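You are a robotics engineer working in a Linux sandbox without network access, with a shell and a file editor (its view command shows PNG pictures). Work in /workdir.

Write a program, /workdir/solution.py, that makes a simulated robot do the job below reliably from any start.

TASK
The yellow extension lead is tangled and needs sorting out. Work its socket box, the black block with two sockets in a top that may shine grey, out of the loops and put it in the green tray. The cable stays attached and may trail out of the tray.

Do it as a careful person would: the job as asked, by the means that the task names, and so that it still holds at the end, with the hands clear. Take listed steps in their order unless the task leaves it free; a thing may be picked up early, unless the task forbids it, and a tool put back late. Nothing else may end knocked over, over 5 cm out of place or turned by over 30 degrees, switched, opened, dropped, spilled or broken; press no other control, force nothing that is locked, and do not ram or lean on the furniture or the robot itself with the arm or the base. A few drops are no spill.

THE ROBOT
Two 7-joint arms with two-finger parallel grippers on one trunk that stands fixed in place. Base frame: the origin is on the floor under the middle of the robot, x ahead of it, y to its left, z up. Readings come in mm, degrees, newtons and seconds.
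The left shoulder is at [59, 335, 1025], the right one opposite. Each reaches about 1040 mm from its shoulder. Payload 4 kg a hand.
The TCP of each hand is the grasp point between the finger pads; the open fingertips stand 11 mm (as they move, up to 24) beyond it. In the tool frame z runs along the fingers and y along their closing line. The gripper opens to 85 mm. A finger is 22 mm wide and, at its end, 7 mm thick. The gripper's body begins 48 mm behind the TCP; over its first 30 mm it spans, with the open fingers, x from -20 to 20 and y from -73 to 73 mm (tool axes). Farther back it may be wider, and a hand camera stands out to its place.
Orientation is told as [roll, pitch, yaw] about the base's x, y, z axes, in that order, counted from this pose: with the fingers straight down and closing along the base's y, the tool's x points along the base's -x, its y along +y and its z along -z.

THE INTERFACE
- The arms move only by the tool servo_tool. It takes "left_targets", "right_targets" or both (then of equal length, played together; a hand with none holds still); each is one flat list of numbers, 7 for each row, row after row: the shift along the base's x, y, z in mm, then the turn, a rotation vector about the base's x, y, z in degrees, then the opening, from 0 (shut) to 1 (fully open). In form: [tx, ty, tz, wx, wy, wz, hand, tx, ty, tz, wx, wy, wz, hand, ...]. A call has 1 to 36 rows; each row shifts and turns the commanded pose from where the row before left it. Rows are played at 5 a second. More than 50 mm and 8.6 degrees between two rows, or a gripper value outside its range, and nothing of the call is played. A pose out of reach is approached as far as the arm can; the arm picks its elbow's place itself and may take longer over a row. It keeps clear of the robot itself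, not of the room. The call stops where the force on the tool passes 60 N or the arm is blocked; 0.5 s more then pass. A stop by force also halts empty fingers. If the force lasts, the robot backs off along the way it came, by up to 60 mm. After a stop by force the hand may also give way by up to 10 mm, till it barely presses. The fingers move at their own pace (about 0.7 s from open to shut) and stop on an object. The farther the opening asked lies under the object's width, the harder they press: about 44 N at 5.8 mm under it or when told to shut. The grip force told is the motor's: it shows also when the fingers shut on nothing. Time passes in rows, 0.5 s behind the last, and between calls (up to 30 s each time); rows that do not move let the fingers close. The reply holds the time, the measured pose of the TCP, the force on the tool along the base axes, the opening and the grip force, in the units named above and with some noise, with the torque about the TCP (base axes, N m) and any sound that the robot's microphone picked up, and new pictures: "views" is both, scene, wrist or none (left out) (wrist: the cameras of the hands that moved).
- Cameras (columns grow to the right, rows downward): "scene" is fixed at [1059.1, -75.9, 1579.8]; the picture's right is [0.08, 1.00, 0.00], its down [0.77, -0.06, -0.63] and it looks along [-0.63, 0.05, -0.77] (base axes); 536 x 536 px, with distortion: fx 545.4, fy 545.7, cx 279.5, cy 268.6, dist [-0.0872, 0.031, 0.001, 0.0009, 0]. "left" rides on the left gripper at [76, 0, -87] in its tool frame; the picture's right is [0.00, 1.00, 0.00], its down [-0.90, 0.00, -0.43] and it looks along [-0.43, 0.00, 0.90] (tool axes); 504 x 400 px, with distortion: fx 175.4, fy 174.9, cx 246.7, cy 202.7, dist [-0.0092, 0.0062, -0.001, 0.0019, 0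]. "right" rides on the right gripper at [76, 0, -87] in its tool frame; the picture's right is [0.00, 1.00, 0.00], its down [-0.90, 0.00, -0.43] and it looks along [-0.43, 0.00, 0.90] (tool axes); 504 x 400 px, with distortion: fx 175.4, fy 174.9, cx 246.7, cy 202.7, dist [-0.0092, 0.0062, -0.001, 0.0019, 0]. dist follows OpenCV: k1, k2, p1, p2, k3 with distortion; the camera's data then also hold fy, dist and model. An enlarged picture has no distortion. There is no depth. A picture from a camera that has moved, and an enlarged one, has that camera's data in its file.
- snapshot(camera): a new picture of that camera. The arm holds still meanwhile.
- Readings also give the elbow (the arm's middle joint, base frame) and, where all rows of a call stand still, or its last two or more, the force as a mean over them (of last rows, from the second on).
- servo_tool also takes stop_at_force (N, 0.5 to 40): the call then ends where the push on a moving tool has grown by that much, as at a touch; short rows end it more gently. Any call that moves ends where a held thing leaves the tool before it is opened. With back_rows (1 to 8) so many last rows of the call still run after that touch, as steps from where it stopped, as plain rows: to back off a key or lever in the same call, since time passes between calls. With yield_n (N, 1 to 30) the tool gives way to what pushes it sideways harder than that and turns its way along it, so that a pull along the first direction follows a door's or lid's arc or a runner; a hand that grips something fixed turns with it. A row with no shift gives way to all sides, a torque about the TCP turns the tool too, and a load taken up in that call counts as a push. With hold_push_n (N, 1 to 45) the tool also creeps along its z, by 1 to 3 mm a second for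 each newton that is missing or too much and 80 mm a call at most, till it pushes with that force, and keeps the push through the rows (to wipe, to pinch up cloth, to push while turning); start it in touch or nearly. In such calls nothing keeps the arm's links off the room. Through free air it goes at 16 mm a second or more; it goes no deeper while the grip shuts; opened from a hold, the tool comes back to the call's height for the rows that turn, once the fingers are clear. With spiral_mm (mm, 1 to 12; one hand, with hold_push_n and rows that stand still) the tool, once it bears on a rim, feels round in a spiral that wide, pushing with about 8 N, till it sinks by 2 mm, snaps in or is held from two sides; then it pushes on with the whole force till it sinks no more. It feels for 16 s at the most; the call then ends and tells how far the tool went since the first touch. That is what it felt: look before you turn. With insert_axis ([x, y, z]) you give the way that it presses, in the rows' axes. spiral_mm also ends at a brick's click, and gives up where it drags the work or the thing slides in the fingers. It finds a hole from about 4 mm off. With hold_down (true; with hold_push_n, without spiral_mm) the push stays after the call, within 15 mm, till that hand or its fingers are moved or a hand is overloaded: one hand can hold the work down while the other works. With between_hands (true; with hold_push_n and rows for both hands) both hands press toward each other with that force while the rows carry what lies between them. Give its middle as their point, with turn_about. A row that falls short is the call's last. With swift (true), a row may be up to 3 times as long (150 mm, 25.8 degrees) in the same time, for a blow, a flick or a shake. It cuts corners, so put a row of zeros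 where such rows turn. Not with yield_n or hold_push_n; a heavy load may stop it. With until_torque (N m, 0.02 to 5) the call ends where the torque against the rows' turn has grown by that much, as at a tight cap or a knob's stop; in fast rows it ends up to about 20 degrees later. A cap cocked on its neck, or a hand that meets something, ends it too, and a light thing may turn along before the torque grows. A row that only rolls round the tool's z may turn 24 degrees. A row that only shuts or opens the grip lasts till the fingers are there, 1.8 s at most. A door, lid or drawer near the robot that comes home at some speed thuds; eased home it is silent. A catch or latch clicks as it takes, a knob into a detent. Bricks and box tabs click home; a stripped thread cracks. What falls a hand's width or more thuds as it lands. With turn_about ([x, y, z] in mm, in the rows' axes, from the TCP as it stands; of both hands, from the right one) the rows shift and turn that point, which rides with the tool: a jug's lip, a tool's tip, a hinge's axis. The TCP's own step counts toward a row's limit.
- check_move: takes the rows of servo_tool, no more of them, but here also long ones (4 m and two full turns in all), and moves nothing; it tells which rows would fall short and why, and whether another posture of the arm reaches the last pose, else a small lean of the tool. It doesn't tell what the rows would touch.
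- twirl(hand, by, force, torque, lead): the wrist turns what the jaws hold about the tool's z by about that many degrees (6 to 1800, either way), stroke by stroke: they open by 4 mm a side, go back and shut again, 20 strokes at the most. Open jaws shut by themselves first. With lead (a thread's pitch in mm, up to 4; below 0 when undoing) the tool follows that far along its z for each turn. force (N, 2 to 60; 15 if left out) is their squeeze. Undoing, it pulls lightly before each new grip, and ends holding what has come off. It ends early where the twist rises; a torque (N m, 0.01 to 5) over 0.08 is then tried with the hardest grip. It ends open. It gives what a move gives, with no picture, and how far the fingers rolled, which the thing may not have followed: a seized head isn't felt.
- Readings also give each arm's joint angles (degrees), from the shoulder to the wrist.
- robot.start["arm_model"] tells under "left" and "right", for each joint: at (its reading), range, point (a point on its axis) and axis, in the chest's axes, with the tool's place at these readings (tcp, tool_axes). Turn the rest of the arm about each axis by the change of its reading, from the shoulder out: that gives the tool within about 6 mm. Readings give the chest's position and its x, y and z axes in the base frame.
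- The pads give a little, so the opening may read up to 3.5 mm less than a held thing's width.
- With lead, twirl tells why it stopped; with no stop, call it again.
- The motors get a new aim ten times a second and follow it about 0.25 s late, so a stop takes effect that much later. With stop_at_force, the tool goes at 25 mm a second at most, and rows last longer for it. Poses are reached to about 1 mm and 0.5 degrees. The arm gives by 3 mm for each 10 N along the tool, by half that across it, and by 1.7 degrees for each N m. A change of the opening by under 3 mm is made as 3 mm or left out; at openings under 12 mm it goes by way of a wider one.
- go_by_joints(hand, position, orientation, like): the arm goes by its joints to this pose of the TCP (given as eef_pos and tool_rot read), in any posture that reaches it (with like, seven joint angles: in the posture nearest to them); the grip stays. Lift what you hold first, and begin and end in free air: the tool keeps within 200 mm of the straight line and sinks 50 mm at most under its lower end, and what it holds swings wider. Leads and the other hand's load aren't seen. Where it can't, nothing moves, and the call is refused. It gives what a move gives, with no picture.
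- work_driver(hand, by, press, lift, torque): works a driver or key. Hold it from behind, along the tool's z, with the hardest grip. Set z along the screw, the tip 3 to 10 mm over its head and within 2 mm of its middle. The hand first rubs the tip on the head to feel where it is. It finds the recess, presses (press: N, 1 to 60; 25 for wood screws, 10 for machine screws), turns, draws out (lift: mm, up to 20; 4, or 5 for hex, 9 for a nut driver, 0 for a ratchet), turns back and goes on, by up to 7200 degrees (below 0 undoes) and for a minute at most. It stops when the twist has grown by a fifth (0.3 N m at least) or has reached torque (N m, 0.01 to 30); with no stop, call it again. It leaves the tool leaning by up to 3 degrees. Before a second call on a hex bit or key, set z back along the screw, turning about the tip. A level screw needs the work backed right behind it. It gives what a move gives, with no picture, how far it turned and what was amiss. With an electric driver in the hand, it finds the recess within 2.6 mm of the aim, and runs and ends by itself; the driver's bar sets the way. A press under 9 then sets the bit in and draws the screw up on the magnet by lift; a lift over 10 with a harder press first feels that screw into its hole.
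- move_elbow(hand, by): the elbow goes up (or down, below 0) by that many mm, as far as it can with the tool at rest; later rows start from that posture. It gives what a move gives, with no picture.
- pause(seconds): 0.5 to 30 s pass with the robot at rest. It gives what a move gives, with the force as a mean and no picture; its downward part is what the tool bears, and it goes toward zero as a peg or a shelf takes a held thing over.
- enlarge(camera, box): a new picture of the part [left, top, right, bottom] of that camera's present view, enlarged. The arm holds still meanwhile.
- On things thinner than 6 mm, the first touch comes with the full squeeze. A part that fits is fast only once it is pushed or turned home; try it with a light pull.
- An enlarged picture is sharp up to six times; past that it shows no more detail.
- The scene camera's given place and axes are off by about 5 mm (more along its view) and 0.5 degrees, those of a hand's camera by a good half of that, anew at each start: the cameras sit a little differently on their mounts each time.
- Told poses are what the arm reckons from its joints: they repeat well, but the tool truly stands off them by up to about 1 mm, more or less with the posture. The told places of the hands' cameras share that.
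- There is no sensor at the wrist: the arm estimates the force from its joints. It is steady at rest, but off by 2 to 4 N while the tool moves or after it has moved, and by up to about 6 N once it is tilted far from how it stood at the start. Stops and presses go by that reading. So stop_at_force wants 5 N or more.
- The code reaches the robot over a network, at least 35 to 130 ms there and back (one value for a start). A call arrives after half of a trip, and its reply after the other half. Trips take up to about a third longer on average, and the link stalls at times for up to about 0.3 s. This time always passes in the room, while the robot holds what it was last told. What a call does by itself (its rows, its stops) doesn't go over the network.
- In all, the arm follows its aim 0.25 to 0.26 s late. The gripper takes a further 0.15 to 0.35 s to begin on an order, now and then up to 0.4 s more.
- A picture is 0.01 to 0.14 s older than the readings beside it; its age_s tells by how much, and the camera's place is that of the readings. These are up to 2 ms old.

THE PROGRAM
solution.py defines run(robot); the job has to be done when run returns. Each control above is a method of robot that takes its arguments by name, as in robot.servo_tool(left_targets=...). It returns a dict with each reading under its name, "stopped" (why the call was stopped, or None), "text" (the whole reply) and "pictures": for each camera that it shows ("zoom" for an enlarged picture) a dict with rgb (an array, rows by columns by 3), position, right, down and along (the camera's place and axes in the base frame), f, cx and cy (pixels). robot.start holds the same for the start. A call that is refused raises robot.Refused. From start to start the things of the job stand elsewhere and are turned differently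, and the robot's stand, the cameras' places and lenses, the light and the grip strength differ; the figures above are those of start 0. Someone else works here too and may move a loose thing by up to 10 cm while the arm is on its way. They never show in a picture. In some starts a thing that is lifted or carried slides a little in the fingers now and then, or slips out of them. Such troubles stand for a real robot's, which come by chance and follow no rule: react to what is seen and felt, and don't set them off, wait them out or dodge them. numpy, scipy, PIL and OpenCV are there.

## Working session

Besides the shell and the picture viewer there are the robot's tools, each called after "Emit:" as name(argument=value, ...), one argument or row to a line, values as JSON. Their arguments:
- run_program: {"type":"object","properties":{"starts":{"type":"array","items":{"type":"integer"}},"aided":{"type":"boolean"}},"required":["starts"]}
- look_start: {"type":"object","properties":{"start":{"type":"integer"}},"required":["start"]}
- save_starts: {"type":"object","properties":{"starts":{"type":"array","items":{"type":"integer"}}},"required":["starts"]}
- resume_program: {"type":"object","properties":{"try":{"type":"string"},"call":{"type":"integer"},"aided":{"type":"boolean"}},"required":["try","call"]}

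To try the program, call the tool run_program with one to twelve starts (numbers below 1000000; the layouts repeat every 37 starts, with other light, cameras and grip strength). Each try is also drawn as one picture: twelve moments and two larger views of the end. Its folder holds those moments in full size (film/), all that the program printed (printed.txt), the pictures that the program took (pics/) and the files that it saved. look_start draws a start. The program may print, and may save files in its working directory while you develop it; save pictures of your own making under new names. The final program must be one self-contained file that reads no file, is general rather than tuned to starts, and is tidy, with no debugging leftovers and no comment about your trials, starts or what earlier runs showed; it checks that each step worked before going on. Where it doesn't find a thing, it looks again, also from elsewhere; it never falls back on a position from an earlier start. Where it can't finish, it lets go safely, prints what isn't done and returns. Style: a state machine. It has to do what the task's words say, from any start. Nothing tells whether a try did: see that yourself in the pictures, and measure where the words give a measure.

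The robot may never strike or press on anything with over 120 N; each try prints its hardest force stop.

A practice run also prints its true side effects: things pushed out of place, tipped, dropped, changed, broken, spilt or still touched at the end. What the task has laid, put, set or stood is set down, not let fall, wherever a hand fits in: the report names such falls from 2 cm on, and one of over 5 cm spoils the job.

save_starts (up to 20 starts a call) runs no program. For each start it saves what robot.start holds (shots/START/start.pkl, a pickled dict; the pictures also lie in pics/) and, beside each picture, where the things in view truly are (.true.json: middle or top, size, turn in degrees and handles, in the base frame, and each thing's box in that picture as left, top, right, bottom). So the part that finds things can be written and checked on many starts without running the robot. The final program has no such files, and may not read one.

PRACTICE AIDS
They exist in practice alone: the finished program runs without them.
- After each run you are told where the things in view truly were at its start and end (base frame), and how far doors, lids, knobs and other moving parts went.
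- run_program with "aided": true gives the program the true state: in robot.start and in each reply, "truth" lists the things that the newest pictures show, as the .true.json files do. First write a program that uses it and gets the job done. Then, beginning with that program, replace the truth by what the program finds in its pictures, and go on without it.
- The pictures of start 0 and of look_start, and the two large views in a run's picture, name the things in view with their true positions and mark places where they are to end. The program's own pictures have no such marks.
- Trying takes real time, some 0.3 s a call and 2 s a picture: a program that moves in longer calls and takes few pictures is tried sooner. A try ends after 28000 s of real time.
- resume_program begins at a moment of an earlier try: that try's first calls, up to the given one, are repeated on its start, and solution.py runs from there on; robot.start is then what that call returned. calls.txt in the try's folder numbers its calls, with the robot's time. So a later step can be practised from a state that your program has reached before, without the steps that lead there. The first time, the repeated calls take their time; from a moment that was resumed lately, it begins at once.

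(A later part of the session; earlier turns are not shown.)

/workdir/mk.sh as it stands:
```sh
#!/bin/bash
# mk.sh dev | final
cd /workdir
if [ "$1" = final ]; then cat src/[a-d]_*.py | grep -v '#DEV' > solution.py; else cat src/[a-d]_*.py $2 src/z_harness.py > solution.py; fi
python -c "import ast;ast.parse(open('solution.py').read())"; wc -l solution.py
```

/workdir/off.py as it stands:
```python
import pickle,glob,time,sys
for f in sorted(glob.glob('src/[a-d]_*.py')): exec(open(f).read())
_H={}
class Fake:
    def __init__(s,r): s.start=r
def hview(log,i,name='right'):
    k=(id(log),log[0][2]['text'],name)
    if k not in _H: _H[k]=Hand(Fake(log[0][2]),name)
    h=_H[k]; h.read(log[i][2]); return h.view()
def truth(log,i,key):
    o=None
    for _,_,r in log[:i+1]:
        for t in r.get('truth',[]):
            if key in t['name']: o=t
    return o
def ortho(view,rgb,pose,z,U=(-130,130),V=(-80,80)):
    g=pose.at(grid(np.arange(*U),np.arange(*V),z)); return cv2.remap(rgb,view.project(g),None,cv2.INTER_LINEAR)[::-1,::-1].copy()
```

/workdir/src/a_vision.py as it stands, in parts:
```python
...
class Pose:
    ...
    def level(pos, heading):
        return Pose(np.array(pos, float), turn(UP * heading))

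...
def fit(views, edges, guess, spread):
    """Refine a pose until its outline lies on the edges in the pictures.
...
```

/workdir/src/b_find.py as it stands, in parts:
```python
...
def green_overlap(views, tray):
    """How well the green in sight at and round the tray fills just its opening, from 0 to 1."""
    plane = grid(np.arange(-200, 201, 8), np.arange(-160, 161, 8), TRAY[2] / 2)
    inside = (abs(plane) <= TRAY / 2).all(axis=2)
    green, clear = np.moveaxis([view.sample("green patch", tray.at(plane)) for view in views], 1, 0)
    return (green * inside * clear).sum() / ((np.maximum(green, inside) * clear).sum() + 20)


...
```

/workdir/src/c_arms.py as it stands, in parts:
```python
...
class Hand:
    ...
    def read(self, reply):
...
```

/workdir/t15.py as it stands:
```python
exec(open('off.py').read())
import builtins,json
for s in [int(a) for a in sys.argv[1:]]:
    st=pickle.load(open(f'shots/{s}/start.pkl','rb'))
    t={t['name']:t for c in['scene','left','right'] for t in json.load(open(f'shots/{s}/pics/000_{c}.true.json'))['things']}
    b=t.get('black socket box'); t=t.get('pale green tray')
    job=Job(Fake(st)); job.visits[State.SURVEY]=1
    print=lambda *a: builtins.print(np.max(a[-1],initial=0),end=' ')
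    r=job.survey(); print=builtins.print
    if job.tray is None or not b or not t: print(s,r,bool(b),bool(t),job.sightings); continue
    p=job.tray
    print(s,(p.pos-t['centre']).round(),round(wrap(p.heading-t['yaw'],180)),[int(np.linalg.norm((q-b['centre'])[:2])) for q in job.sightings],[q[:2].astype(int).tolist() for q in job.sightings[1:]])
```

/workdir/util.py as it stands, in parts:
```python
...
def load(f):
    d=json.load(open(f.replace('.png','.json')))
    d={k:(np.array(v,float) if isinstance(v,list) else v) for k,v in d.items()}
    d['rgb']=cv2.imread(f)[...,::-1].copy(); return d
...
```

Emit:
run_program(
  starts=[162,114,115,119,122,156,159,167],
  aided=true,
)

```text
start 162: the program ran to its end; ended at 99 s after 34 calls; force stops 0; side effects: none; picture: runs/036_start162/film.png
truly, at the start (base frame, mm): black socket box middle [683.0, -224.0, 754.0], turned -157.0 degrees; pale green tray middle [499.0, 267.0, 742.0], turned 3.0 degrees; long orange lead middle [722.0, -283.0, 730.0]; cream plug of the power strip middle [686.0, 465.0, 743.0], turned -139.0 degrees; white power strip middle [841.0, 217.0, 740.0], turned -82.0 degrees; grey and orange lead of the power strip middle [845.0, 282.0, 735.0]
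truly, at the end (base frame, mm): black socket box middle [526.0, 272.0, 755.0], turned -160.0 degrees; pale green tray middle [497.0, 261.0, 742.0], turned 5.0 degrees
SURVEY MEASURE_TRAY INSPECT UNLOOP INSPECT GRASP LIFT CARRY AIM MOVED aim [-88.  38.   0.] 0 SET_DOWN CARRY AIM The tray has moved. CARRY AIM SET_DOWN INSPECT The socket box is out of the loops and lies in the tray. | tilt 168 | short: 0

start 114: the program ran to its end; ended at 108 s after 35 calls; force stops 0; side effects: none; picture: runs/036_start114/film.png
truly, at the start (base frame, mm): black socket box middle [733.0, -224.0, 754.0], turned -157.0 degrees; pale green tray middle [474.0, 431.0, 742.0], turned -73.0 degrees; cream plug of the power strip middle [736.0, 465.0, 743.0], turned -139.0 degrees; long orange lead middle [772.0, -283.0, 730.0]; tool drawer middle [453.0, 294.0, 606.0], slid to 0.0 (shut 0.0, open 260.0)
truly, at the end (base frame, mm): black socket box middle [466.0, 460.0, 755.0], turned -88.0 degrees; pale green tray middle [475.0, 427.0, 742.0], turned -74.0 degrees
truly, parts that move: tool drawer slides from 0 (shut) to 260 (open) mm: 0 at the start, 0 to 0 on the way, 0 at the end
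SURVEY MEASURE_TRAY INSPECT UNLOOP INSPECT GRASP LIFT CARRY AIM MOVED aim [-62. -10.   0.] 0 SET_DOWN CARRY AIM The tray has moved. CARRY AIM SET_DOWN INSPECT The socket box is out of the loops and lies in the tray. | tilt 171 | short: 0

start 115: the program ran to its end; ended at 95 s after 30 calls; force stops 0; side effects: none; picture: runs/036_start115/film.png
truly, at the start (base frame, mm): black socket box middle [733.0, -224.0, 754.0], turned -157.0 degrees; pale green tray middle [426.0, 379.0, 742.0], turned 125.0 degrees; long orange lead middle [772.0, -283.0, 730.0]
truly, at the end (base frame, mm): black socket box middle [415.0, 404.0, 757.0], turned -71.0 degrees; pale green tray middle [427.0, 378.0, 742.0], turned 125.0 degrees
truly, parts that move: tool drawer slides from 0 (shut) to 260 (open) mm: 0 at the start, 0 to 0 on the way, 0 at the end
SURVEY MOVED survey [71. 50.  0.] -16 MEASURE_TRAY INSPECT UNLOOP INSPECT GRASP LIFT CARRY AIM SET_DOWN INSPECT The socket box is out of the loops and lies in the tray. | tilt 169 | short: 0

start 119: the program ran to its end; ended at 81 s after 29 calls; force stops 0; side effects: none; picture: runs/036_start119/film.png
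truly, at the start (base frame, mm): black socket box middle [733.0, -324.0, 754.0], turned -157.0 degrees; pale green tray middle [479.0, 309.0, 742.0], turned 76.0 degrees
truly, at the end (base frame, mm): black socket box middle [733.0, -324.0, 754.0], turned -157.0 degrees; pale green tray middle [479.0, 309.0, 742.0], turned 76.0 degrees; cream plug of the power strip middle [736.0, 365.0, 743.0], turned -139.0 degrees
SURVEY MEASURE_TRAY MOVED measure_tray [-23. -96.   0.] -18 SURVEY MEASURE_TRAY SURVEY MEASURE_TRAY SURVEY MEASURE_TRAY SURVEY MEASURE_TRAY SURVEY MEASURE_TRAY SURVEY This step has been tried too often. Not done: the socket box has not been seen to lie in the green tray. | tilt 178 | short: 0

start 122: the program ran to its end; ended at 107 s after 34 calls; force stops 0; side effects: none; picture: runs/036_start122/film.png
truly, at the start (base frame, mm): black socket box middle [733.0, -224.0, 754.0], turned -157.0 degrees; pale green tray middle [464.0, 358.0, 742.0], turned 172.0 degrees; long orange lead middle [772.0, -283.0, 730.0]
truly, at the end (base frame, mm): black socket box middle [490.0, 354.0, 756.0], turned -168.0 degrees; pale green tray middle [459.0, 351.0, 742.0], turned 174.0 degrees
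truly, parts that move: tool drawer slides from 0 (shut) to 260 (open) mm: 0 at the start, 0 to 0 on the way, 0 at the end
SURVEY MEASURE_TRAY MOVED measure_tray [-78.  21.   0.] -14 INSPECT UNLOOP INSPECT GRASP LIFT CARRY AIM The tray has moved. CARRY AIM SET_DOWN CARRY AIM SET_DOWN INSPECT The socket box is out of the loops and lies in the tray. | tilt 171 | short: 0

start 156: the program ran to its end; ended at 99 s after 31 calls; force stops 0; side effects: none; picture: runs/036_start156/film.png
truly, at the start (base frame, mm): black socket box middle [733.0, -324.0, 754.0], turned -157.0 degrees; pale green tray middle [479.0, 309.0, 742.0], turned 75.0 degrees; cream plug of the power strip middle [736.0, 365.0, 743.0], turned -139.0 degrees; tool drawer middle [453.0, 194.0, 606.0], slid to 0.0 (shut 0.0, open 260.0)
truly, at the end (base frame, mm): black socket box middle [493.0, 330.0, 757.0], turned -95.0 degrees; pale green tray middle [480.0, 307.0, 742.0], turned 76.0 degrees; tape drawer middle [453.0, 731.0, 606.0], slid to 0.0 (shut 0.0, open 260.0)
truly, parts that move: tool drawer slides from 0 (shut) to 260 (open) mm: 0 at the start, 0 to 0 on the way, 0 at the end; tape drawer slides from 0 (shut) to 260 (open) mm: 0 at the start, 0 to 0 on the way, 0 at the end
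SURVEY MEASURE_TRAY MOVED measure_tray [-59.  57.   0.] -12 INSPECT UNLOOP INSPECT GRASP LIFT CARRY AIM The tray has moved. CARRY AIM SET_DOWN INSPECT The socket box is out of the loops and lies in the tray. | tilt 169 | short: 0

start 159: the program ran to its end; ended at 145 s after 52 calls; force stops 0; side effects: none; picture: runs/036_start159/film.png
truly, at the start (base frame, mm): black socket box middle [733.0, -224.0, 754.0], turned -157.0 degrees; pale green tray middle [464.0, 358.0, 742.0], turned 172.0 degrees; cream plug of the power strip middle [736.0, 465.0, 743.0], turned -139.0 degrees; grey and orange lead of the power strip middle [895.0, 282.0, 735.0]; white power strip middle [891.0, 217.0, 740.0], turned -82.0 degrees
truly, at the end (base frame, mm): black socket box middle [491.0, 359.0, 758.0], turned -168.0 degrees; pale green tray middle [463.0, 355.0, 742.0], turned 173.0 degrees
truly, parts that move: tool drawer slides from 0 (shut) to 260 (open) mm: 0 at the start, 0 to 0 on the way, 0 at the end
SURVEY MEASURE_TRAY MOVED measure_tray [ 82. -45.   0.] -15 INSPECT UNLOOP INSPECT GRASP LIFT The socket box slipped out of the fingers. INSPECT GRASP LIFT CARRY AIM SET_DOWN INSPECT GRASP LIFT CARRY AIM The tray has moved. CARRY AIM SET_DOWN INSPECT The socket box is out of the loops and lies in the tray. | tilt 166 | short: 0

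start 167: the program ran to its end; ended at 103 s after 32 calls; force stops 0; side effects: none; picture: runs/036_start167/film.png
truly, at the start (base frame, mm): black socket box middle [683.0, -274.0, 754.0], turned -157.0 degrees; pale green tray middle [329.0, 19.0, 742.0], turned -96.0 degrees; long orange lead middle [722.0, -333.0, 730.0]
truly, at the end (base frame, mm): black socket box middle [334.0, 44.0, 756.0], turned -86.0 degrees; pale green tray middle [331.0, 17.0, 742.0], turned -95.0 degrees
truly, parts that move: tool drawer slides from 0 (shut) to 260 (open) mm: 0 at the start, 0 to 0 on the way, 0 at the end
SURVEY MEASURE_TRAY MOVED measure_tray [-94. -11.   0.] -8 INSPECT UNLOOP INSPECT GRASP LIFT CARRY AIM The tray has moved. CARRY AIM SET_DOWN INSPECT The socket box is out of the loops and lies in the tray. | tilt 170 | short: 0
```

```bash
cd /workdir && cut -c1-200 runs/036_start119/full.txt | head -50; echo; cut -c1-200 runs/036_start159/full.txt | sed -n 45,110p; cat lm.py
```

```text
        T  box [733.0, -324.0, 754.0] 23 178
        T tray [479.0, 309.0, 742.0] -104 0
SURVEY
tray (array([474., 299., 741.]), 76) [0.4  0.06 0.12 0.09]
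MEASURE_TRAY
   #1 t=6.8 l [364, 350, 932] [0, 25, 130] [-3, -1, 0] 85.3 [-37, 6, -8, 132, -36, 43, 105] 
   #2 t=8.3 l [469, 384, 931] [0, 25, 130] [-1, -1, 0] 85.3 [-32, 18, -8, 114, -31, 45, 96] 
tray (array([481., 310., 740.]), 76) [0.35 0.35 0.03 0.03]
MOVED measure_tray [-23. -96.   0.] -18
SURVEY
   #3 t=11.7 l [532, 252, 1026] [0, 35, 170] [-2, 0, 0] 85.3 [12, 4, 3, 117, 0, 23, 1] 
   #4 t=17.7 r [529, -250, 1026] [0, 35, -170] [0, -1, 1] 85.3 [-36, 8, -49, 116, 17, 24, -15] 
tray (array([482., 300., 760.]), 75) [0.38 0.08 0.1  0.36]
MEASURE_TRAY
   #6 t=22.2 l [371, 353, 949] [0, 25, 130] [-1, 0, -1] 85.3 [-34, 4, -5, 129, -34, 46, 102] 
   #7 t=23.5 l [476, 385, 949] [0, 25, 130] [-1, -1, 0] 85.3 [-31, 17, -8, 112, -29, 48, 93] 
tray (array([482., 311., 737.]), 76) [0.37 0.36 0.37 0.03]
SURVEY
   #8 t=27.4 l [439, 513, 1026] [0, 35, -155] [0, 1, 2] 85.3 [-33, -3, -6, 125, -4, 24, 5] 
   #9 t=29.6 r [437, -512, 1024] [0, 35, 155] [0, 0, 0] 85.3 [-59, -3, -30, 125, -8, 23, 9] 
tray (array([476., 295., 737.]), 76) [0.46 0.15 0.1  0.46]
MEASURE_TRAY
   #11 t=34.6 l [368, 348, 926] [0, 25, 129] [-1, -2, 0] 85.3 [-24, 6, 5, 133, -38, 43, 109] 
   #12 t=36.1 l [471, 381, 926] [0, 25, 130] [-2, -2, 1] 85.3 [-22, 18, 4, 115, -37, 46, 102] 
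tray (array([480., 309., 742.]), 76) [0.34 0.34 0.03 0.02 0.08]
SURVEY
   #13 t=39.5 l [421, 166, 1025] [0, 35, 155] [-2, -1, -1] 85.3 [-15, -7, -34, 128, -16, 24, 17] 
   #14 t=41.7 r [420, -164, 1026] [0, 35, -155] [-2, -1, 2] 85.3 [-35, -10, -50, 127, -26, 27, 28] 
tray (array([476., 300., 748.]), 75) [0.45 0.09 0.11 0.05]
MEASURE_TRAY
   #16 t=46.9 l [368, 351, 938] [0, 25, 130] [-1, -1, -1] 85.3 [-22, 5, 8, 131, -36, 46, 106] 
   #17 t=48.9 l [468, 387, 939] [0, 25, 130] [-1, -1, 0] 85.3 [-20, 17, 7, 114, -36, 49, 101] 
tray (array([479., 310., 742.]), 76) [0.34 0.33 0.03 0.02]
SURVEY
   #18 t=52.6 l [532, 252, 1025] [0, 35, 170] [-2, 0, 0] 85.3 [35, 4, 28, 118, -9, 23, 10] 
   #19 t=54.6 r [529, -251, 1024] [0, 35, -170] [0, -1, 2] 85.3 [-36, 8, -49, 117, 16, 23, -14] 
tray (array([481., 300., 759.]), 76) [0.41 0.08 0.1  0.07]
MEASURE_TRAY
   #21 t=59.8 l [373, 351, 949] [0, 25, 130] [-2, -2, 0] 85.3 [-6, 4, 23, 130, -36, 48, 104] 
   #22 t=61.1 l [475, 385, 949] [0, 25, 130] [-1, -1, 0] 85.3 [-8, 17, 22, 113, -40, 54, 104] 
tray (array([481., 309., 741.]), 76) [0.31 0.31 0.31 0.02]
SURVEY
   #23 t=65.5 l [440, 513, 1025] [0, 35, -155] [-1, 2, 1] 85.3 [-16, -4, 9, 126, 0, 23, 0] 
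   #24 t=67.6 r [437, -511, 1025] [0, 35, 155] [0, -3, 2] 85.3 [-59, -3, -30, 125, -9, 23, 10] 
tray (array([478., 294., 733.]), 76) [0.46 0.14 0.15 0.46]
MEASURE_TRAY
   #26 t=73.2 l [368, 347, 924] [0, 25, 129] [-3, -2, 1] 85.3 [-7, 7, 23, 133, -41, 44, 112] 
   #27 t=75.2 l [471, 380, 924] [0, 25, 129] [-2, -1, 0] 85.3 [-5, 20, 25, 116, -44, 50, 110] 
tray (array([480., 310., 742.]), 76) [0.39 0.4  0.02 0.13 0.11]
SURVEY

   #22 t=63.7 r [720, -229, 921] [0, 35, -155] [0, -1, -1] 85.2 [-24, 46, -48, 89, 47, 28, -15] 
INSPECT
   #23 t=65.2 r [595, -202, 879] [0, 26, -170] [1, 1, 0] 85.2 [-6, 33, -30, 108, 50, 24, -49] 
   #24 t=66.4 r [691, -287, 868] [0, 24, -170] [0, 0, 0] 85.2 [-20, 45, -38, 90, 45, 33, -28] 
   #25 t=67.7 r [731, -173, 869] [0, 25, -170] [1, -1, 0] 85.2 [-4, 50, -34, 78, 46, 40, -36] 
box [ 721. -228.  756.] 24 6 0.83 0.65
strands 0 0
GRASP
   #26 t=70.2 r [713, -232, 820] [2, 41, -155] [0, -1, 0] 85.2 [2, 46, -2, 103, 54, -14, -36] 
recheck [ 1.  -0.4  0.7] 0.88
   #27 t=73.3 r [714, -231, 759] [2, 42, -155] [0, 0, 0] 85.2 [8, 53, 8, 103, 45, -24, -30] 
   #28 t=75.4 r [714, -231, 759] [2, 42, -155] [0, 0, -1] 66.8 [8, 53, 8, 103, 45, -24, -30] 
LIFT
   #29 t=79.4 r [752, -217, 895] [0, 35, -156] [1, 0, -1] 66.0 [-21, 51, -47, 84, 54, 28, -21] 
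        T  box [758.0, -215.0, 887.0] 23 178
CARRY
   #30 t=84.5 r [680, -13, 823] [0, 35, -102] [1, -2, -2] 66.0 [-13, 76, -72, 69, 50, 48, 35] 
        T  box [682.0, -7.0, 814.0] 77 176
AIM
held [682.  -8. 815.] 77 2 0.74
tray (array([454., 320., 741.]), -6) [0.13 0.17 0.   0.08 0.11]
SET_DOWN
   #31 t=87.7 r [687, 118, 811] [0, 33, -102] [0, -2, -1] 66.0 [5, 78, -68, 53, 51, 51, 31] 
        T  box [689.0, 122.0, 796.0] 77 175
   #32 t=91.0 r [688, 119, 759] [0, 33, -103] [0, 0, -2] 66.0 [6, 82, -65, 53, 52, 47, 31] stopped in row 14 (right hand): the force on the tool changed by as much as was asked; the commanded pose now
        T  box [690.0, 123.0, 745.0] 77 178
held [690. 123. 745.] 77 4 0.73
   #33 t=92.6 r [688, 118, 759] [0, 33, -102] [1, 0, -1] 85.2 [6, 82, -65, 53, 52, 46, 31] 
        T  box [690.0, 115.0, 740.0] 74 180
   #34 t=94.8 r [683, 97, 863] [0, 32, -103] [0, -1, 0] 85.2 [3, 73, -69, 55, 49, 54, 30] 
INSPECT
   #35 t=96.7 r [544, 68, 865] [0, 25, -144] [0, 1, -1] 85.2 [26, 41, -22, 93, 36, 27, -34] 
   #36 t=97.9 r [669, 34, 854] [0, 25, -144] [1, -1, 0] 85.2 [15, 52, -29, 73, 33, 37, -16] 
   #37 t=99.1 r [655, 153, 856] [1, 25, -144] [1, -1, 0] 85.2 [30, 58, -24, 57, 32, 45, -22] 
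box [690. 115. 741.] 73 2 0.72 0.53
strands 0 0
GRASP
   #38 t=104.9 r [316, -639, 1024] [0, 0, 130] [0, 0, 1] 85.2 [-47, 14, 5, 95, -1, 71, 2] 
   #39 t=109.1 l [688, 107, 805] [2, 36, -106] [0, -1, 1] 85.2 [43, 72, 31, 40, 6, 78, -106] 
recheck [1.1 2.  0.9] 0.78
   #40 t=112.2 l [689, 108, 745] [2, 36, -106] [1, -1, 1] 85.2 [43, 77, 30, 40, 5, 74, -109] 
   #41 t=114.2 l [689, 109, 745] [2, 36, -105] [0, -2, 1] 66.4 [43, 77, 30, 39, 5, 75, -109] 
        T  box [690.0, 114.0, 740.0] 74 180
LIFT
   #42 t=116.6 l [689, 108, 826] [0, 35, -106] [1, 0, -1] 66.4 [42, 71, 30, 37, 6, 83, -104] 
        T  box [690.0, 114.0, 821.0] 74 178
CARRY
   #43 t=120.0 l [510, 252, 823] [-1, 31, 176] [1, -1, -2] 66.0 [42, 34, 40, 135, 47, -21, -59] 
        T  box [514.0, 251.0, 815.0] -4 177
AIM
held [516. 252. 817.] -4 4 0.71
tray (array([467., 363., 741.]), -8) [0.13 0.63 0.16 0.09 0.57]
The tray has moved.
CARRY
   #44 t=123.3 l [443, 290, 824] [-2, 20, -171] [2, -2, -1] 66.0 [24, 25, 13, 134, 50, 6, -71] 
        T  box [446.0, 291.0, 815.0] 10 172
AIM
held [447. 292. 816.] 10 8 0.76
tray (array([466., 361., 741.]), 172) [0.71 0.71 0.04 0.01 0.2 ]
SET_DOWN
   #45 t=126.7 l [487, 355, 817] [0, 25, -170] [2, -2, -2] 66.0 [22, 30, 30, 134, 59, -12, -70] 
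        T  box [491.0, 355.0, 808.0] 10 177
   #46 t=130.1 l [486, 356, 760] [0, 23, -170] [2, -1, 3] 66.0 [23, 42, 34, 134, 51, -23, -63] stopped in row 14 (left hand): the force on the tool changed by as much as was asked; the commanded pose 
        T  box [490.0, 355.0, 750.0] 10 175
        T tray [463.0, 357.0, 742.0] -8 0
held [491. 358. 752.] 10 3 0.76
# lm.py COLS run:idx[:cam] ...
import sys,pickle,cv2,numpy as np,glob
cols=int(sys.argv[1]); ims=[]; L={}
for a in sys.argv[2:]:
    p=a.split(':'); d='runs/'+p[0].replace('_','_start')
    if d not in L: L[d]=pickle.load(open(d+'/log.pkl','rb'))
    P=L[d][int(p[1])][2]['pictures']; im=cv2.resize(P[p[2] if len(p)>2 else list(P)[0]]['rgb'][...,::-1].copy(),(504,400))
    cv2.putText(im,a,(4,14),0,.5,(0,255,255),1); ims.append(im)
while len(ims)%cols: ims.append(ims[0]*0)
cv2.imwrite('pics/m.png',np.vstack([np.hstack(ims[i:i+cols]) for i in range(0,len(ims),cols)]))
```

```bash
cd /workdir && python lm.py 2 036_119:1 036_119:2 036_156:1 036_156:2
```

```text
(no output)
```

View /workdir/pics/m.png

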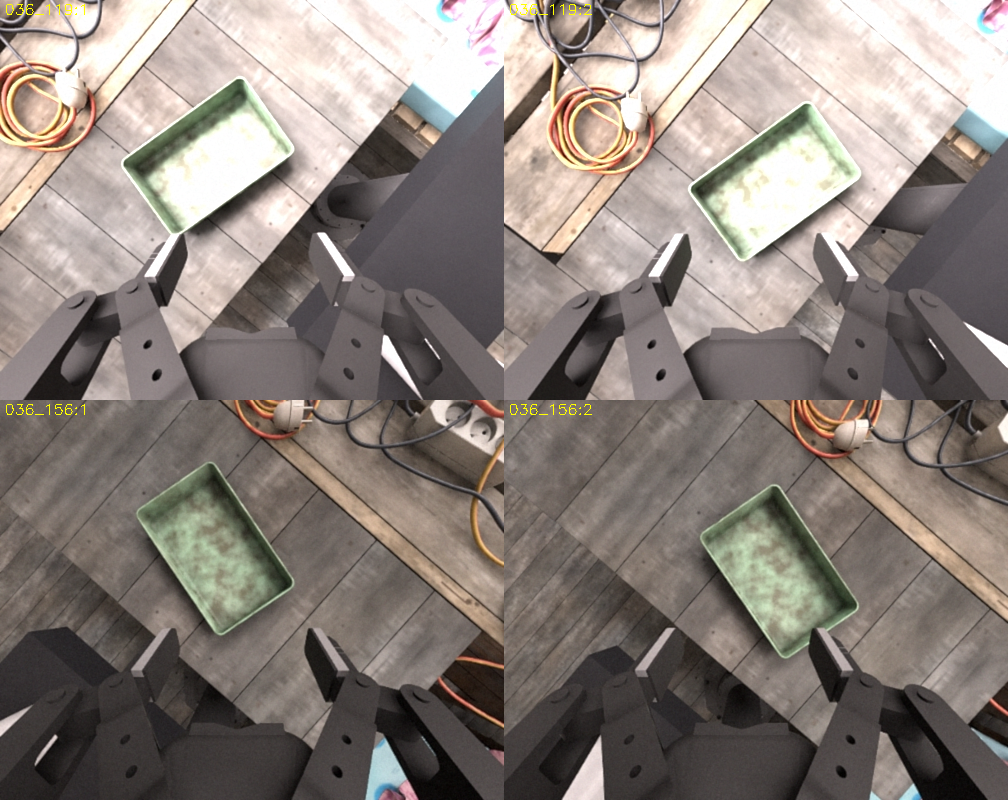

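Emit:
save_starts(
  starts=[185,186,187,188,189,190,191,192,193,194,195,196,197,198,199,200,201,202,203,204],
)

```text
shots/185: start.pkl, pics/000_scene.true.json, pics/000_right.true.json, pics/000_left.true.json
shots/186: start.pkl, pics/000_scene.true.json, pics/000_right.true.json, pics/000_left.true.json
shots/187: start.pkl, pics/000_scene.true.json, pics/000_right.true.json, pics/000_left.true.json
shots/188: start.pkl, pics/000_scene.true.json, pics/000_right.true.json, pics/000_left.true.json
shots/189: start.pkl, pics/000_scene.true.json, pics/000_right.true.json, pics/000_left.true.json
shots/190: start.pkl, pics/000_scene.true.json, pics/000_right.true.json, pics/000_left.true.json
shots/191: start.pkl, pics/000_scene.true.json, pics/000_right.true.json, pics/000_left.true.json
shots/192: start.pkl, pics/000_scene.true.json, pics/000_right.true.json, pics/000_left.true.json
shots/193: start.pkl, pics/000_scene.true.json, pics/000_right.true.json, pics/000_left.true.json
shots/194: start.pkl, pics/000_scene.true.json, pics/000_right.true.json, pics/000_left.true.json
shots/195: start.pkl, pics/000_scene.true.json, pics/000_right.true.json, pics/000_left.true.json
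shots/196: start.pkl, pics/000_scene.true.json, pics/000_right.true.json, pics/000_left.true.json
shots/197: start.pkl, pics/000_scene.true.json, pics/000_right.true.json, pics/000_left.true.json
shots/198: start.pkl, pics/000_scene.true.json, pics/000_right.true.json, pics/000_left.true.json
shots/199: start.pkl, pics/000_scene.true.json, pics/000_right.true.json, pics/000_left.true.json
shots/200: start.pkl, pics/000_scene.true.json, pics/000_right.true.json, pics/000_left.true.json
shots/201: start.pkl, pics/000_scene.true.json, pics/000_right.true.json, pics/000_left.true.json
shots/202: start.pkl, pics/000_scene.true.json, pics/000_right.true.json, pics/000_left.true.json
shots/203: start.pkl, pics/000_scene.true.json, pics/000_right.true.json, pics/000_left.true.json
shots/204: start.pkl, pics/000_scene.true.json, pics/000_right.true.json, pics/000_left.true.json
```

Emit:
save_starts(
  starts=[222,223,224,225,226,227,228,229,230,231,232,233,234,235,236,237,238,239,240,241],
)

```text
shots/222: start.pkl, pics/000_scene.true.json, pics/000_right.true.json, pics/000_left.true.json
shots/223: start.pkl, pics/000_scene.true.json, pics/000_right.true.json, pics/000_left.true.json
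shots/224: start.pkl, pics/000_scene.true.json, pics/000_right.true.json, pics/000_left.true.json
shots/225: start.pkl, pics/000_scene.true.json, pics/000_right.true.json, pics/000_left.true.json
shots/226: start.pkl, pics/000_scene.true.json, pics/000_right.true.json, pics/000_left.true.json
shots/227: start.pkl, pics/000_scene.true.json, pics/000_right.true.json, pics/000_left.true.json
shots/228: start.pkl, pics/000_scene.true.json, pics/000_right.true.json, pics/000_left.true.json
shots/229: start.pkl, pics/000_scene.true.json, pics/000_right.true.json, pics/000_left.true.json
shots/230: start.pkl, pics/000_scene.true.json, pics/000_right.true.json, pics/000_left.true.json
shots/231: start.pkl, pics/000_scene.true.json, pics/000_right.true.json, pics/000_left.true.json
shots/232: start.pkl, pics/000_scene.true.json, pics/000_right.true.json, pics/000_left.true.json
shots/233: start.pkl, pics/000_scene.true.json, pics/000_right.true.json, pics/000_left.true.json
shots/234: start.pkl, pics/000_scene.true.json, pics/000_right.true.json, pics/000_left.true.json
shots/235: start.pkl, pics/000_scene.true.json, pics/000_right.true.json, pics/000_left.true.json
shots/236: start.pkl, pics/000_scene.true.json, pics/000_right.true.json, pics/000_left.true.json
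shots/237: start.pkl, pics/000_scene.true.json, pics/000_right.true.json, pics/000_left.true.json
shots/238: start.pkl, pics/000_scene.true.json, pics/000_right.true.json, pics/000_left.true.json
shots/239: start.pkl, pics/000_scene.true.json, pics/000_right.true.json, pics/000_left.true.json
shots/240: start.pkl, pics/000_scene.true.json, pics/000_right.true.json, pics/000_left.true.json
shots/241: start.pkl, pics/000_scene.true.json, pics/000_right.true.json, pics/000_left.true.json
```

Emit:
save_starts(
  starts=[259,260,261,262,263,264,265,266,267,268,269,270,271,272,273,274,275,276,277,278],
)

```text
shots/259: start.pkl, pics/000_scene.true.json, pics/000_right.true.json, pics/000_left.true.json
shots/260: start.pkl, pics/000_scene.true.json, pics/000_right.true.json, pics/000_left.true.json
shots/261: start.pkl, pics/000_scene.true.json, pics/000_right.true.json, pics/000_left.true.json
shots/262: start.pkl, pics/000_scene.true.json, pics/000_right.true.json, pics/000_left.true.json
shots/263: start.pkl, pics/000_scene.true.json, pics/000_right.true.json, pics/000_left.true.json
shots/264: start.pkl, pics/000_scene.true.json, pics/000_right.true.json, pics/000_left.true.json
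shots/265: start.pkl, pics/000_scene.true.json, pics/000_right.true.json, pics/000_left.true.json
shots/266: start.pkl, pics/000_scene.true.json, pics/000_right.true.json, pics/000_left.true.json
shots/267: start.pkl, pics/000_scene.true.json, pics/000_right.true.json, pics/000_left.true.json
shots/268: start.pkl, pics/000_scene.true.json, pics/000_right.true.json, pics/000_left.true.json
shots/269: start.pkl, pics/000_scene.true.json, pics/000_right.true.json, pics/000_left.true.json
shots/270: start.pkl, pics/000_scene.true.json, pics/000_right.true.json, pics/000_left.true.json
shots/271: start.pkl, pics/000_scene.true.json, pics/000_right.true.json, pics/000_left.true.json
shots/272: start.pkl, pics/000_scene.true.json, pics/000_right.true.json, pics/000_left.true.json
shots/273: start.pkl, pics/000_scene.true.json, pics/000_right.true.json, pics/000_left.true.json
shots/274: start.pkl, pics/000_scene.true.json, pics/000_right.true.json, pics/000_left.true.json
shots/275: start.pkl, pics/000_scene.true.json, pics/000_right.true.json, pics/000_left.true.json
shots/276: start.pkl, pics/000_scene.true.json, pics/000_right.true.json, pics/000_left.true.json
shots/277: start.pkl, pics/000_scene.true.json, pics/000_right.true.json, pics/000_left.true.json
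shots/278: start.pkl, pics/000_scene.true.json, pics/000_right.true.json, pics/000_left.true.json
```

Emit:
save_starts(
  starts=[296,297,298,299,300,301,302,303,304,305,306,307,308,309,310,311,312,313,314,315],
)

```text
shots/296: start.pkl, pics/000_scene.true.json, pics/000_right.true.json, pics/000_left.true.json
shots/297: start.pkl, pics/000_scene.true.json, pics/000_right.true.json, pics/000_left.true.json
shots/298: start.pkl, pics/000_scene.true.json, pics/000_right.true.json, pics/000_left.true.json
shots/299: start.pkl, pics/000_scene.true.json, pics/000_right.true.json, pics/000_left.true.json
shots/300: start.pkl, pics/000_scene.true.json, pics/000_right.true.json, pics/000_left.true.json
shots/301: start.pkl, pics/000_scene.true.json, pics/000_right.true.json, pics/000_left.true.json
shots/302: start.pkl, pics/000_scene.true.json, pics/000_right.true.json, pics/000_left.true.json
shots/303: start.pkl, pics/000_scene.true.json, pics/000_right.true.json, pics/000_left.true.json
shots/304: start.pkl, pics/000_scene.true.json, pics/000_right.true.json, pics/000_left.true.json
shots/305: start.pkl, pics/000_scene.true.json, pics/000_right.true.json, pics/000_left.true.json
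shots/306: start.pkl, pics/000_scene.true.json, pics/000_right.true.json, pics/000_left.true.json
shots/307: start.pkl, pics/000_scene.true.json, pics/000_right.true.json, pics/000_left.true.json
shots/308: start.pkl, pics/000_scene.true.json, pics/000_right.true.json, pics/000_left.true.json
shots/309: start.pkl, pics/000_scene.true.json, pics/000_right.true.json, pics/000_left.true.json
shots/310: start.pkl, pics/000_scene.true.json, pics/000_right.true.json, pics/000_left.true.json
shots/311: start.pkl, pics/000_scene.true.json, pics/000_right.true.json, pics/000_left.true.json
shots/312: start.pkl, pics/000_scene.true.json, pics/000_right.true.json, pics/000_left.true.json
shots/313: start.pkl, pics/000_scene.true.json, pics/000_right.true.json, pics/000_left.true.json
shots/314: start.pkl, pics/000_scene.true.json, pics/000_right.true.json, pics/000_left.true.json
shots/315: start.pkl, pics/000_scene.true.json, pics/000_right.true.json, pics/000_left.true.json
```

Emit:
save_starts(
  starts=[333,334,335,336,337,338,339,340,341,342,343,344,345,346,347,348,349,350,351,352],
)

```text
shots/333: start.pkl, pics/000_scene.true.json, pics/000_right.true.json, pics/000_left.true.json
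shots/334: start.pkl, pics/000_scene.true.json, pics/000_right.true.json, pics/000_left.true.json
shots/335: start.pkl, pics/000_scene.true.json, pics/000_right.true.json, pics/000_left.true.json
shots/336: start.pkl, pics/000_scene.true.json, pics/000_right.true.json, pics/000_left.true.json
shots/337: start.pkl, pics/000_scene.true.json, pics/000_right.true.json, pics/000_left.true.json
shots/338: start.pkl, pics/000_scene.true.json, pics/000_right.true.json, pics/000_left.true.json
shots/339: start.pkl, pics/000_scene.true.json, pics/000_right.true.json, pics/000_left.true.json
shots/340: start.pkl, pics/000_scene.true.json, pics/000_right.true.json, pics/000_left.true.json
shots/341: start.pkl, pics/000_scene.true.json, pics/000_right.true.json, pics/000_left.true.json
shots/342: start.pkl, pics/000_scene.true.json, pics/000_right.true.json, pics/000_left.true.json
shots/343: start.pkl, pics/000_scene.true.json, pics/000_right.true.json, pics/000_left.true.json
shots/344: start.pkl, pics/000_scene.true.json, pics/000_right.true.json, pics/000_left.true.json
shots/345: start.pkl, pics/000_scene.true.json, pics/000_right.true.json, pics/000_left.true.json
shots/346: start.pkl, pics/000_scene.true.json, pics/000_right.true.json, pics/000_left.true.json
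shots/347: start.pkl, pics/000_scene.true.json, pics/000_right.true.json, pics/000_left.true.json
shots/348: start.pkl, pics/000_scene.true.json, pics/000_right.true.json, pics/000_left.true.json
shots/349: start.pkl, pics/000_scene.true.json, pics/000_right.true.json, pics/000_left.true.json
shots/350: start.pkl, pics/000_scene.true.json, pics/000_right.true.json, pics/000_left.true.json
shots/351: start.pkl, pics/000_scene.true.json, pics/000_right.true.json, pics/000_left.true.json
shots/352: start.pkl, pics/000_scene.true.json, pics/000_right.true.json, pics/000_left.true.json
```

Emit:
save_starts(
  starts=[370,371,372,373,374,375,376,377,378,379,380,381,382,383,384,385,386,387,388,389],
)

```text
shots/370: start.pkl, pics/000_scene.true.json, pics/000_right.true.json, pics/000_left.true.json
shots/371: start.pkl, pics/000_scene.true.json, pics/000_right.true.json, pics/000_left.true.json
shots/372: start.pkl, pics/000_scene.true.json, pics/000_right.true.json, pics/000_left.true.json
shots/373: start.pkl, pics/000_scene.true.json, pics/000_right.true.json, pics/000_left.true.json
shots/374: start.pkl, pics/000_scene.true.json, pics/000_right.true.json, pics/000_left.true.json
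shots/375: start.pkl, pics/000_scene.true.json, pics/000_right.true.json, pics/000_left.true.json
shots/376: start.pkl, pics/000_scene.true.json, pics/000_right.true.json, pics/000_left.true.json
shots/377: start.pkl, pics/000_scene.true.json, pics/000_right.true.json, pics/000_left.true.json
shots/378: start.pkl, pics/000_scene.true.json, pics/000_right.true.json, pics/000_left.true.json
shots/379: start.pkl, pics/000_scene.true.json, pics/000_right.true.json, pics/000_left.true.json
shots/380: start.pkl, pics/000_scene.true.json, pics/000_right.true.json, pics/000_left.true.json
shots/381: start.pkl, pics/000_scene.true.json, pics/000_right.true.json, pics/000_left.true.json
shots/382: start.pkl, pics/000_scene.true.json, pics/000_right.true.json, pics/000_left.true.json
shots/383: start.pkl, pics/000_scene.true.json, pics/000_right.true.json, pics/000_left.true.json
shots/384: start.pkl, pics/000_scene.true.json, pics/000_right.true.json, pics/000_left.true.json
shots/385: start.pkl, pics/000_scene.true.json, pics/000_right.true.json, pics/000_left.true.json
shots/386: start.pkl, pics/000_scene.true.json, pics/000_right.true.json, pics/000_left.true.json
shots/387: start.pkl, pics/000_scene.true.json, pics/000_right.true.json, pics/000_left.true.json
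shots/388: start.pkl, pics/000_scene.true.json, pics/000_right.true.json, pics/000_left.true.json
shots/389: start.pkl, pics/000_scene.true.json, pics/000_right.true.json, pics/000_left.true.json
```

```bash
cd /workdir && cat > t16.py <<'E'
exec(open('off.py').read())
import os
S={}
for s in sorted(int(x) for x in os.listdir('shots')):
    st=pickle.load(open(f'shots/{s}/start.pkl','rb'))
    for c in ['scene','left','right']:
        rgb=st['pictures'][c]['rgb'].astype(np.float32)
        g=rgb.mean(2)
        top=rgb[:220] if c!='scene' else rgb
        sat=(top.min(2)>245).mean()
        body=rgb[365:395,215:290] if c!='scene' else rgb
        m=np.median(body.reshape(-1,3),0)
        hp=g-cv2.GaussianBlur(g,(0,0),1.5)
        noise=(hp[365:395,215:290] if c!='scene' else hp).std()
        sharp=np.abs(cv2.GaussianBlur(g,(0,0),.7)-cv2.GaussianBlur(g,(0,0),1.2)).mean()/np.abs(cv2.GaussianBlur(g,(0,0),2)-cv2.GaussianBlur(g,(0,0),4)).mean()
        S[s,c]=dict(sat=sat,med=np.median(top),body=m.mean(),rb=np.log(m[0]/m[2]),gg=np.log(m[1]**2/m[0]/m[2])/2,noise=noise,sharp=sharp)
pickle.dump(S,open('camstats.pkl','wb'))
for c in ['right','left','scene']:
    for k in ['sat','med','body','rb','gg','noise','sharp']:
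        v=sorted((d[k],s) for (s,cc),d in S.items() if cc==c)
        print(c,k,'lo',[(s,round(float(x),2)) for x,s in v[:4]],'mid %.2f'%v[len(v)//2][0],'hi',[(s,round(float(x),2)) for x,s in v[::-1][:7]])
E
python t16.py
```

```text
right sat lo [(0, 0.0), (1, 0.0), (2, 0.0), (4, 0.0)] mid 0.00 hi [(113, 0.2), (372, 0.11), (161, 0.08), (195, 0.07), (122, 0.07), (384, 0.07), (371, 0.07)]
right med lo [(379, 80.0), (389, 97.0), (201, 99.0), (160, 101.0)] mid 126.00 hi [(113, 178.0), (372, 176.0), (115, 172.0), (384, 167.0), (378, 166.0), (235, 165.0), (198, 165.0)]
right body lo [(379, 11.33), (346, 18.0), (196, 18.67), (225, 20.0)] mid 27.00 hi [(113, 43.0), (384, 38.67), (372, 38.0), (309, 37.67), (376, 37.0), (337, 37.0), (378, 36.67)]
right rb lo [(112, -0.17), (111, -0.14), (235, -0.13), (198, -0.11)] mid 0.11 hi [(16, 0.31), (161, 0.3), (371, 0.3), (268, 0.3), (264, 0.29), (160, 0.29), (157, 0.29)]
right gg lo [(388, -0.07), (166, -0.07), (261, -0.07), (310, -0.06)] mid -0.01 hi [(263, 0.06), (271, 0.05), (262, 0.05), (112, 0.05), (386, 0.05), (302, 0.04), (230, 0.04)]
right noise lo [(307, 0.48), (267, 0.49), (153, 0.5), (226, 0.51)] mid 1.07 hi [(303, 2.16), (19, 2.14), (121, 2.05), (195, 2.05), (8, 2.02), (271, 2.0), (306, 1.99)]
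right sharp lo [(307, 0.29), (165, 0.29), (154, 0.29), (339, 0.3)] mid 0.40 hi [(223, 0.51), (118, 0.51), (117, 0.5), (333, 0.5), (274, 0.49), (262, 0.49), (375, 0.49)]
left sat lo [(0, 0.0), (1, 0.0), (2, 0.0), (3, 0.0)] mid 0.00 hi [(119, 0.21), (122, 0.09), (127, 0.08), (196, 0.07), (158, 0.03), (14, 0.03), (187, 0.03)]
left med lo [(387, 77.0), (236, 90.0), (312, 90.0), (352, 98.0)] mid 126.00 hi [(119, 199.0), (196, 167.0), (122, 164.0), (158, 162.0), (14, 161.0), (371, 160.0), (127, 160.0)]
left body lo [(387, 14.0), (312, 16.33), (352, 16.67), (388, 16.67)] mid 25.67 hi [(384, 38.0), (119, 38.0), (122, 37.33), (8, 35.0), (14, 34.67), (344, 34.0), (200, 34.0)]
left rb lo [(235, -0.26), (167, -0.15), (3, -0.11), (111, -0.11)] mid 0.15 hi [(16, 0.51), (268, 0.34), (349, 0.34), (342, 0.33), (157, 0.32), (343, 0.31), (0, 0.31)]
left gg lo [(388, -0.06), (124, -0.06), (296, -0.05), (232, -0.05)] mid 0.00 hi [(271, 0.07), (3, 0.06), (277, 0.05), (230, 0.05), (114, 0.05), (200, 0.05), (265, 0.05)]
left noise lo [(19, 0.51), (308, 0.51), (186, 0.51), (158, 0.51)] mid 1.06 hi [(340, 2.17), (127, 2.13), (117, 2.13), (237, 2.08), (2, 2.07), (269, 2.05), (345, 2.04)]
left sharp lo [(266, 0.31), (129, 0.31), (164, 0.32), (154, 0.33)] mid 0.43 hi [(9, 0.56), (5, 0.55), (263, 0.55), (225, 0.54), (379, 0.54), (2, 0.53), (378, 0.53)]
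scene sat lo [(0, 0.0), (2, 0.0), (7, 0.0), (15, 0.0)] mid 0.03 hi [(165, 0.18), (340, 0.1), (124, 0.09), (233, 0.08), (299, 0.08), (376, 0.07), (371, 0.07)]
scene med lo [(112, 85.0), (7, 90.0), (225, 91.0), (125, 92.0)] mid 114.00 hi [(165, 165.0), (14, 156.0), (371, 146.0), (351, 137.0), (333, 137.0), (380, 136.0), (342, 136.0)]
scene body lo [(112, 84.67), (7, 90.33), (225, 91.33), (125, 92.33)] mid 115.33 hi [(165, 165.33), (14, 156.0), (371, 146.33), (342, 137.33), (351, 137.0), (333, 136.67), (380, 136.33)]
scene rb lo [(111, -0.02), (388, -0.01), (269, 0.01), (129, 0.03)] mid 0.19 hi [(345, 0.39), (0, 0.38), (185, 0.36), (267, 0.36), (264, 0.34), (383, 0.34), (375, 0.32)]
scene gg lo [(233, -0.05), (154, -0.04), (301, -0.04), (300, -0.04)] mid -0.00 hi [(185, 0.12), (223, 0.05), (196, 0.04), (157, 0.04), (277, 0.03), (199, 0.03), (12, 0.03)]
scene noise lo [(0, 8.31), (188, 8.35), (304, 8.49), (263, 8.52)] mid 11.08 hi [(351, 16.07), (12, 14.94), (335, 14.78), (165, 14.67), (275, 14.34), (273, 14.28), (336, 14.18)]
scene sharp lo [(314, 0.4), (130, 0.41), (194, 0.41), (4, 0.42)] mid 0.47 hi [(270, 0.56), (155, 0.56), (151, 0.55), (114, 0.55), (185, 0.54), (199, 0.54), (226, 0.53)]
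```

```bash
cd /workdir && (python t15.py $(seq 185 204) $(seq 222 241) $(seq 259 278) > /tmp/a.txt &  python t15.py $(seq 296 315) $(seq 333 352) $(seq 370 389) > /tmp/b.txt; wait); cat /tmp/a.txt /tmp/b.txt | python -c "
import sys,re
n=0
for l in sys.stdin:
    n+=1
    m=re.match(r'(\S+) (\d+) \[(.*?)\] (-?\d+) \[(\d+)',l)
    if not m or float(m[1])<0.3 or int(m[5])>40 or max(abs(float(x)) for x in m[3].split())>18 or abs(int(m[4]))>4: print(l,end='')
print(n)"
```

```text
0.39 200 [ -5.  -4. -23.] 1 [18] []
0.29 297 [-13.   2.  29.] 1 [21, 192] [[505, -150]]
0.29 307 [ 5. -3. 29.] 0 [11] []
120
```

```bash
cd /workdir && cat > t17.py <<'E'
exec(open('off.py').read())
log=pickle.load(open('runs/036_start119/log.pkl','rb'))
views=[hview(log,i,'left') for i in (1,2)]
g=Pose.level([479,309,742],76)
p,s=fit(views,tray_edges,g,[12,12,12,0,0,6]); print(p.pos,s,green_overlap(views,p))
rows=[]
for v,i in zip(views,(1,2)):
    rgb=log[i][2]['pictures']['left']['rgb']
    rows.append(np.hstack([v.layers['green']*255,v.layers['green patch']*255,(cv2.GaussianBlur(rgb,(0,0),1)[...,1]>240)*255]))
cv2.imwrite('pics/m.png',np.vstack(rows).astype(np.uint8))
E
python t17.py; ./mk.sh dev
```

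```text
[479.31367618 310.8145205  739.63588807] 0.33853232860565186 0.88717747
947 solution.py
```

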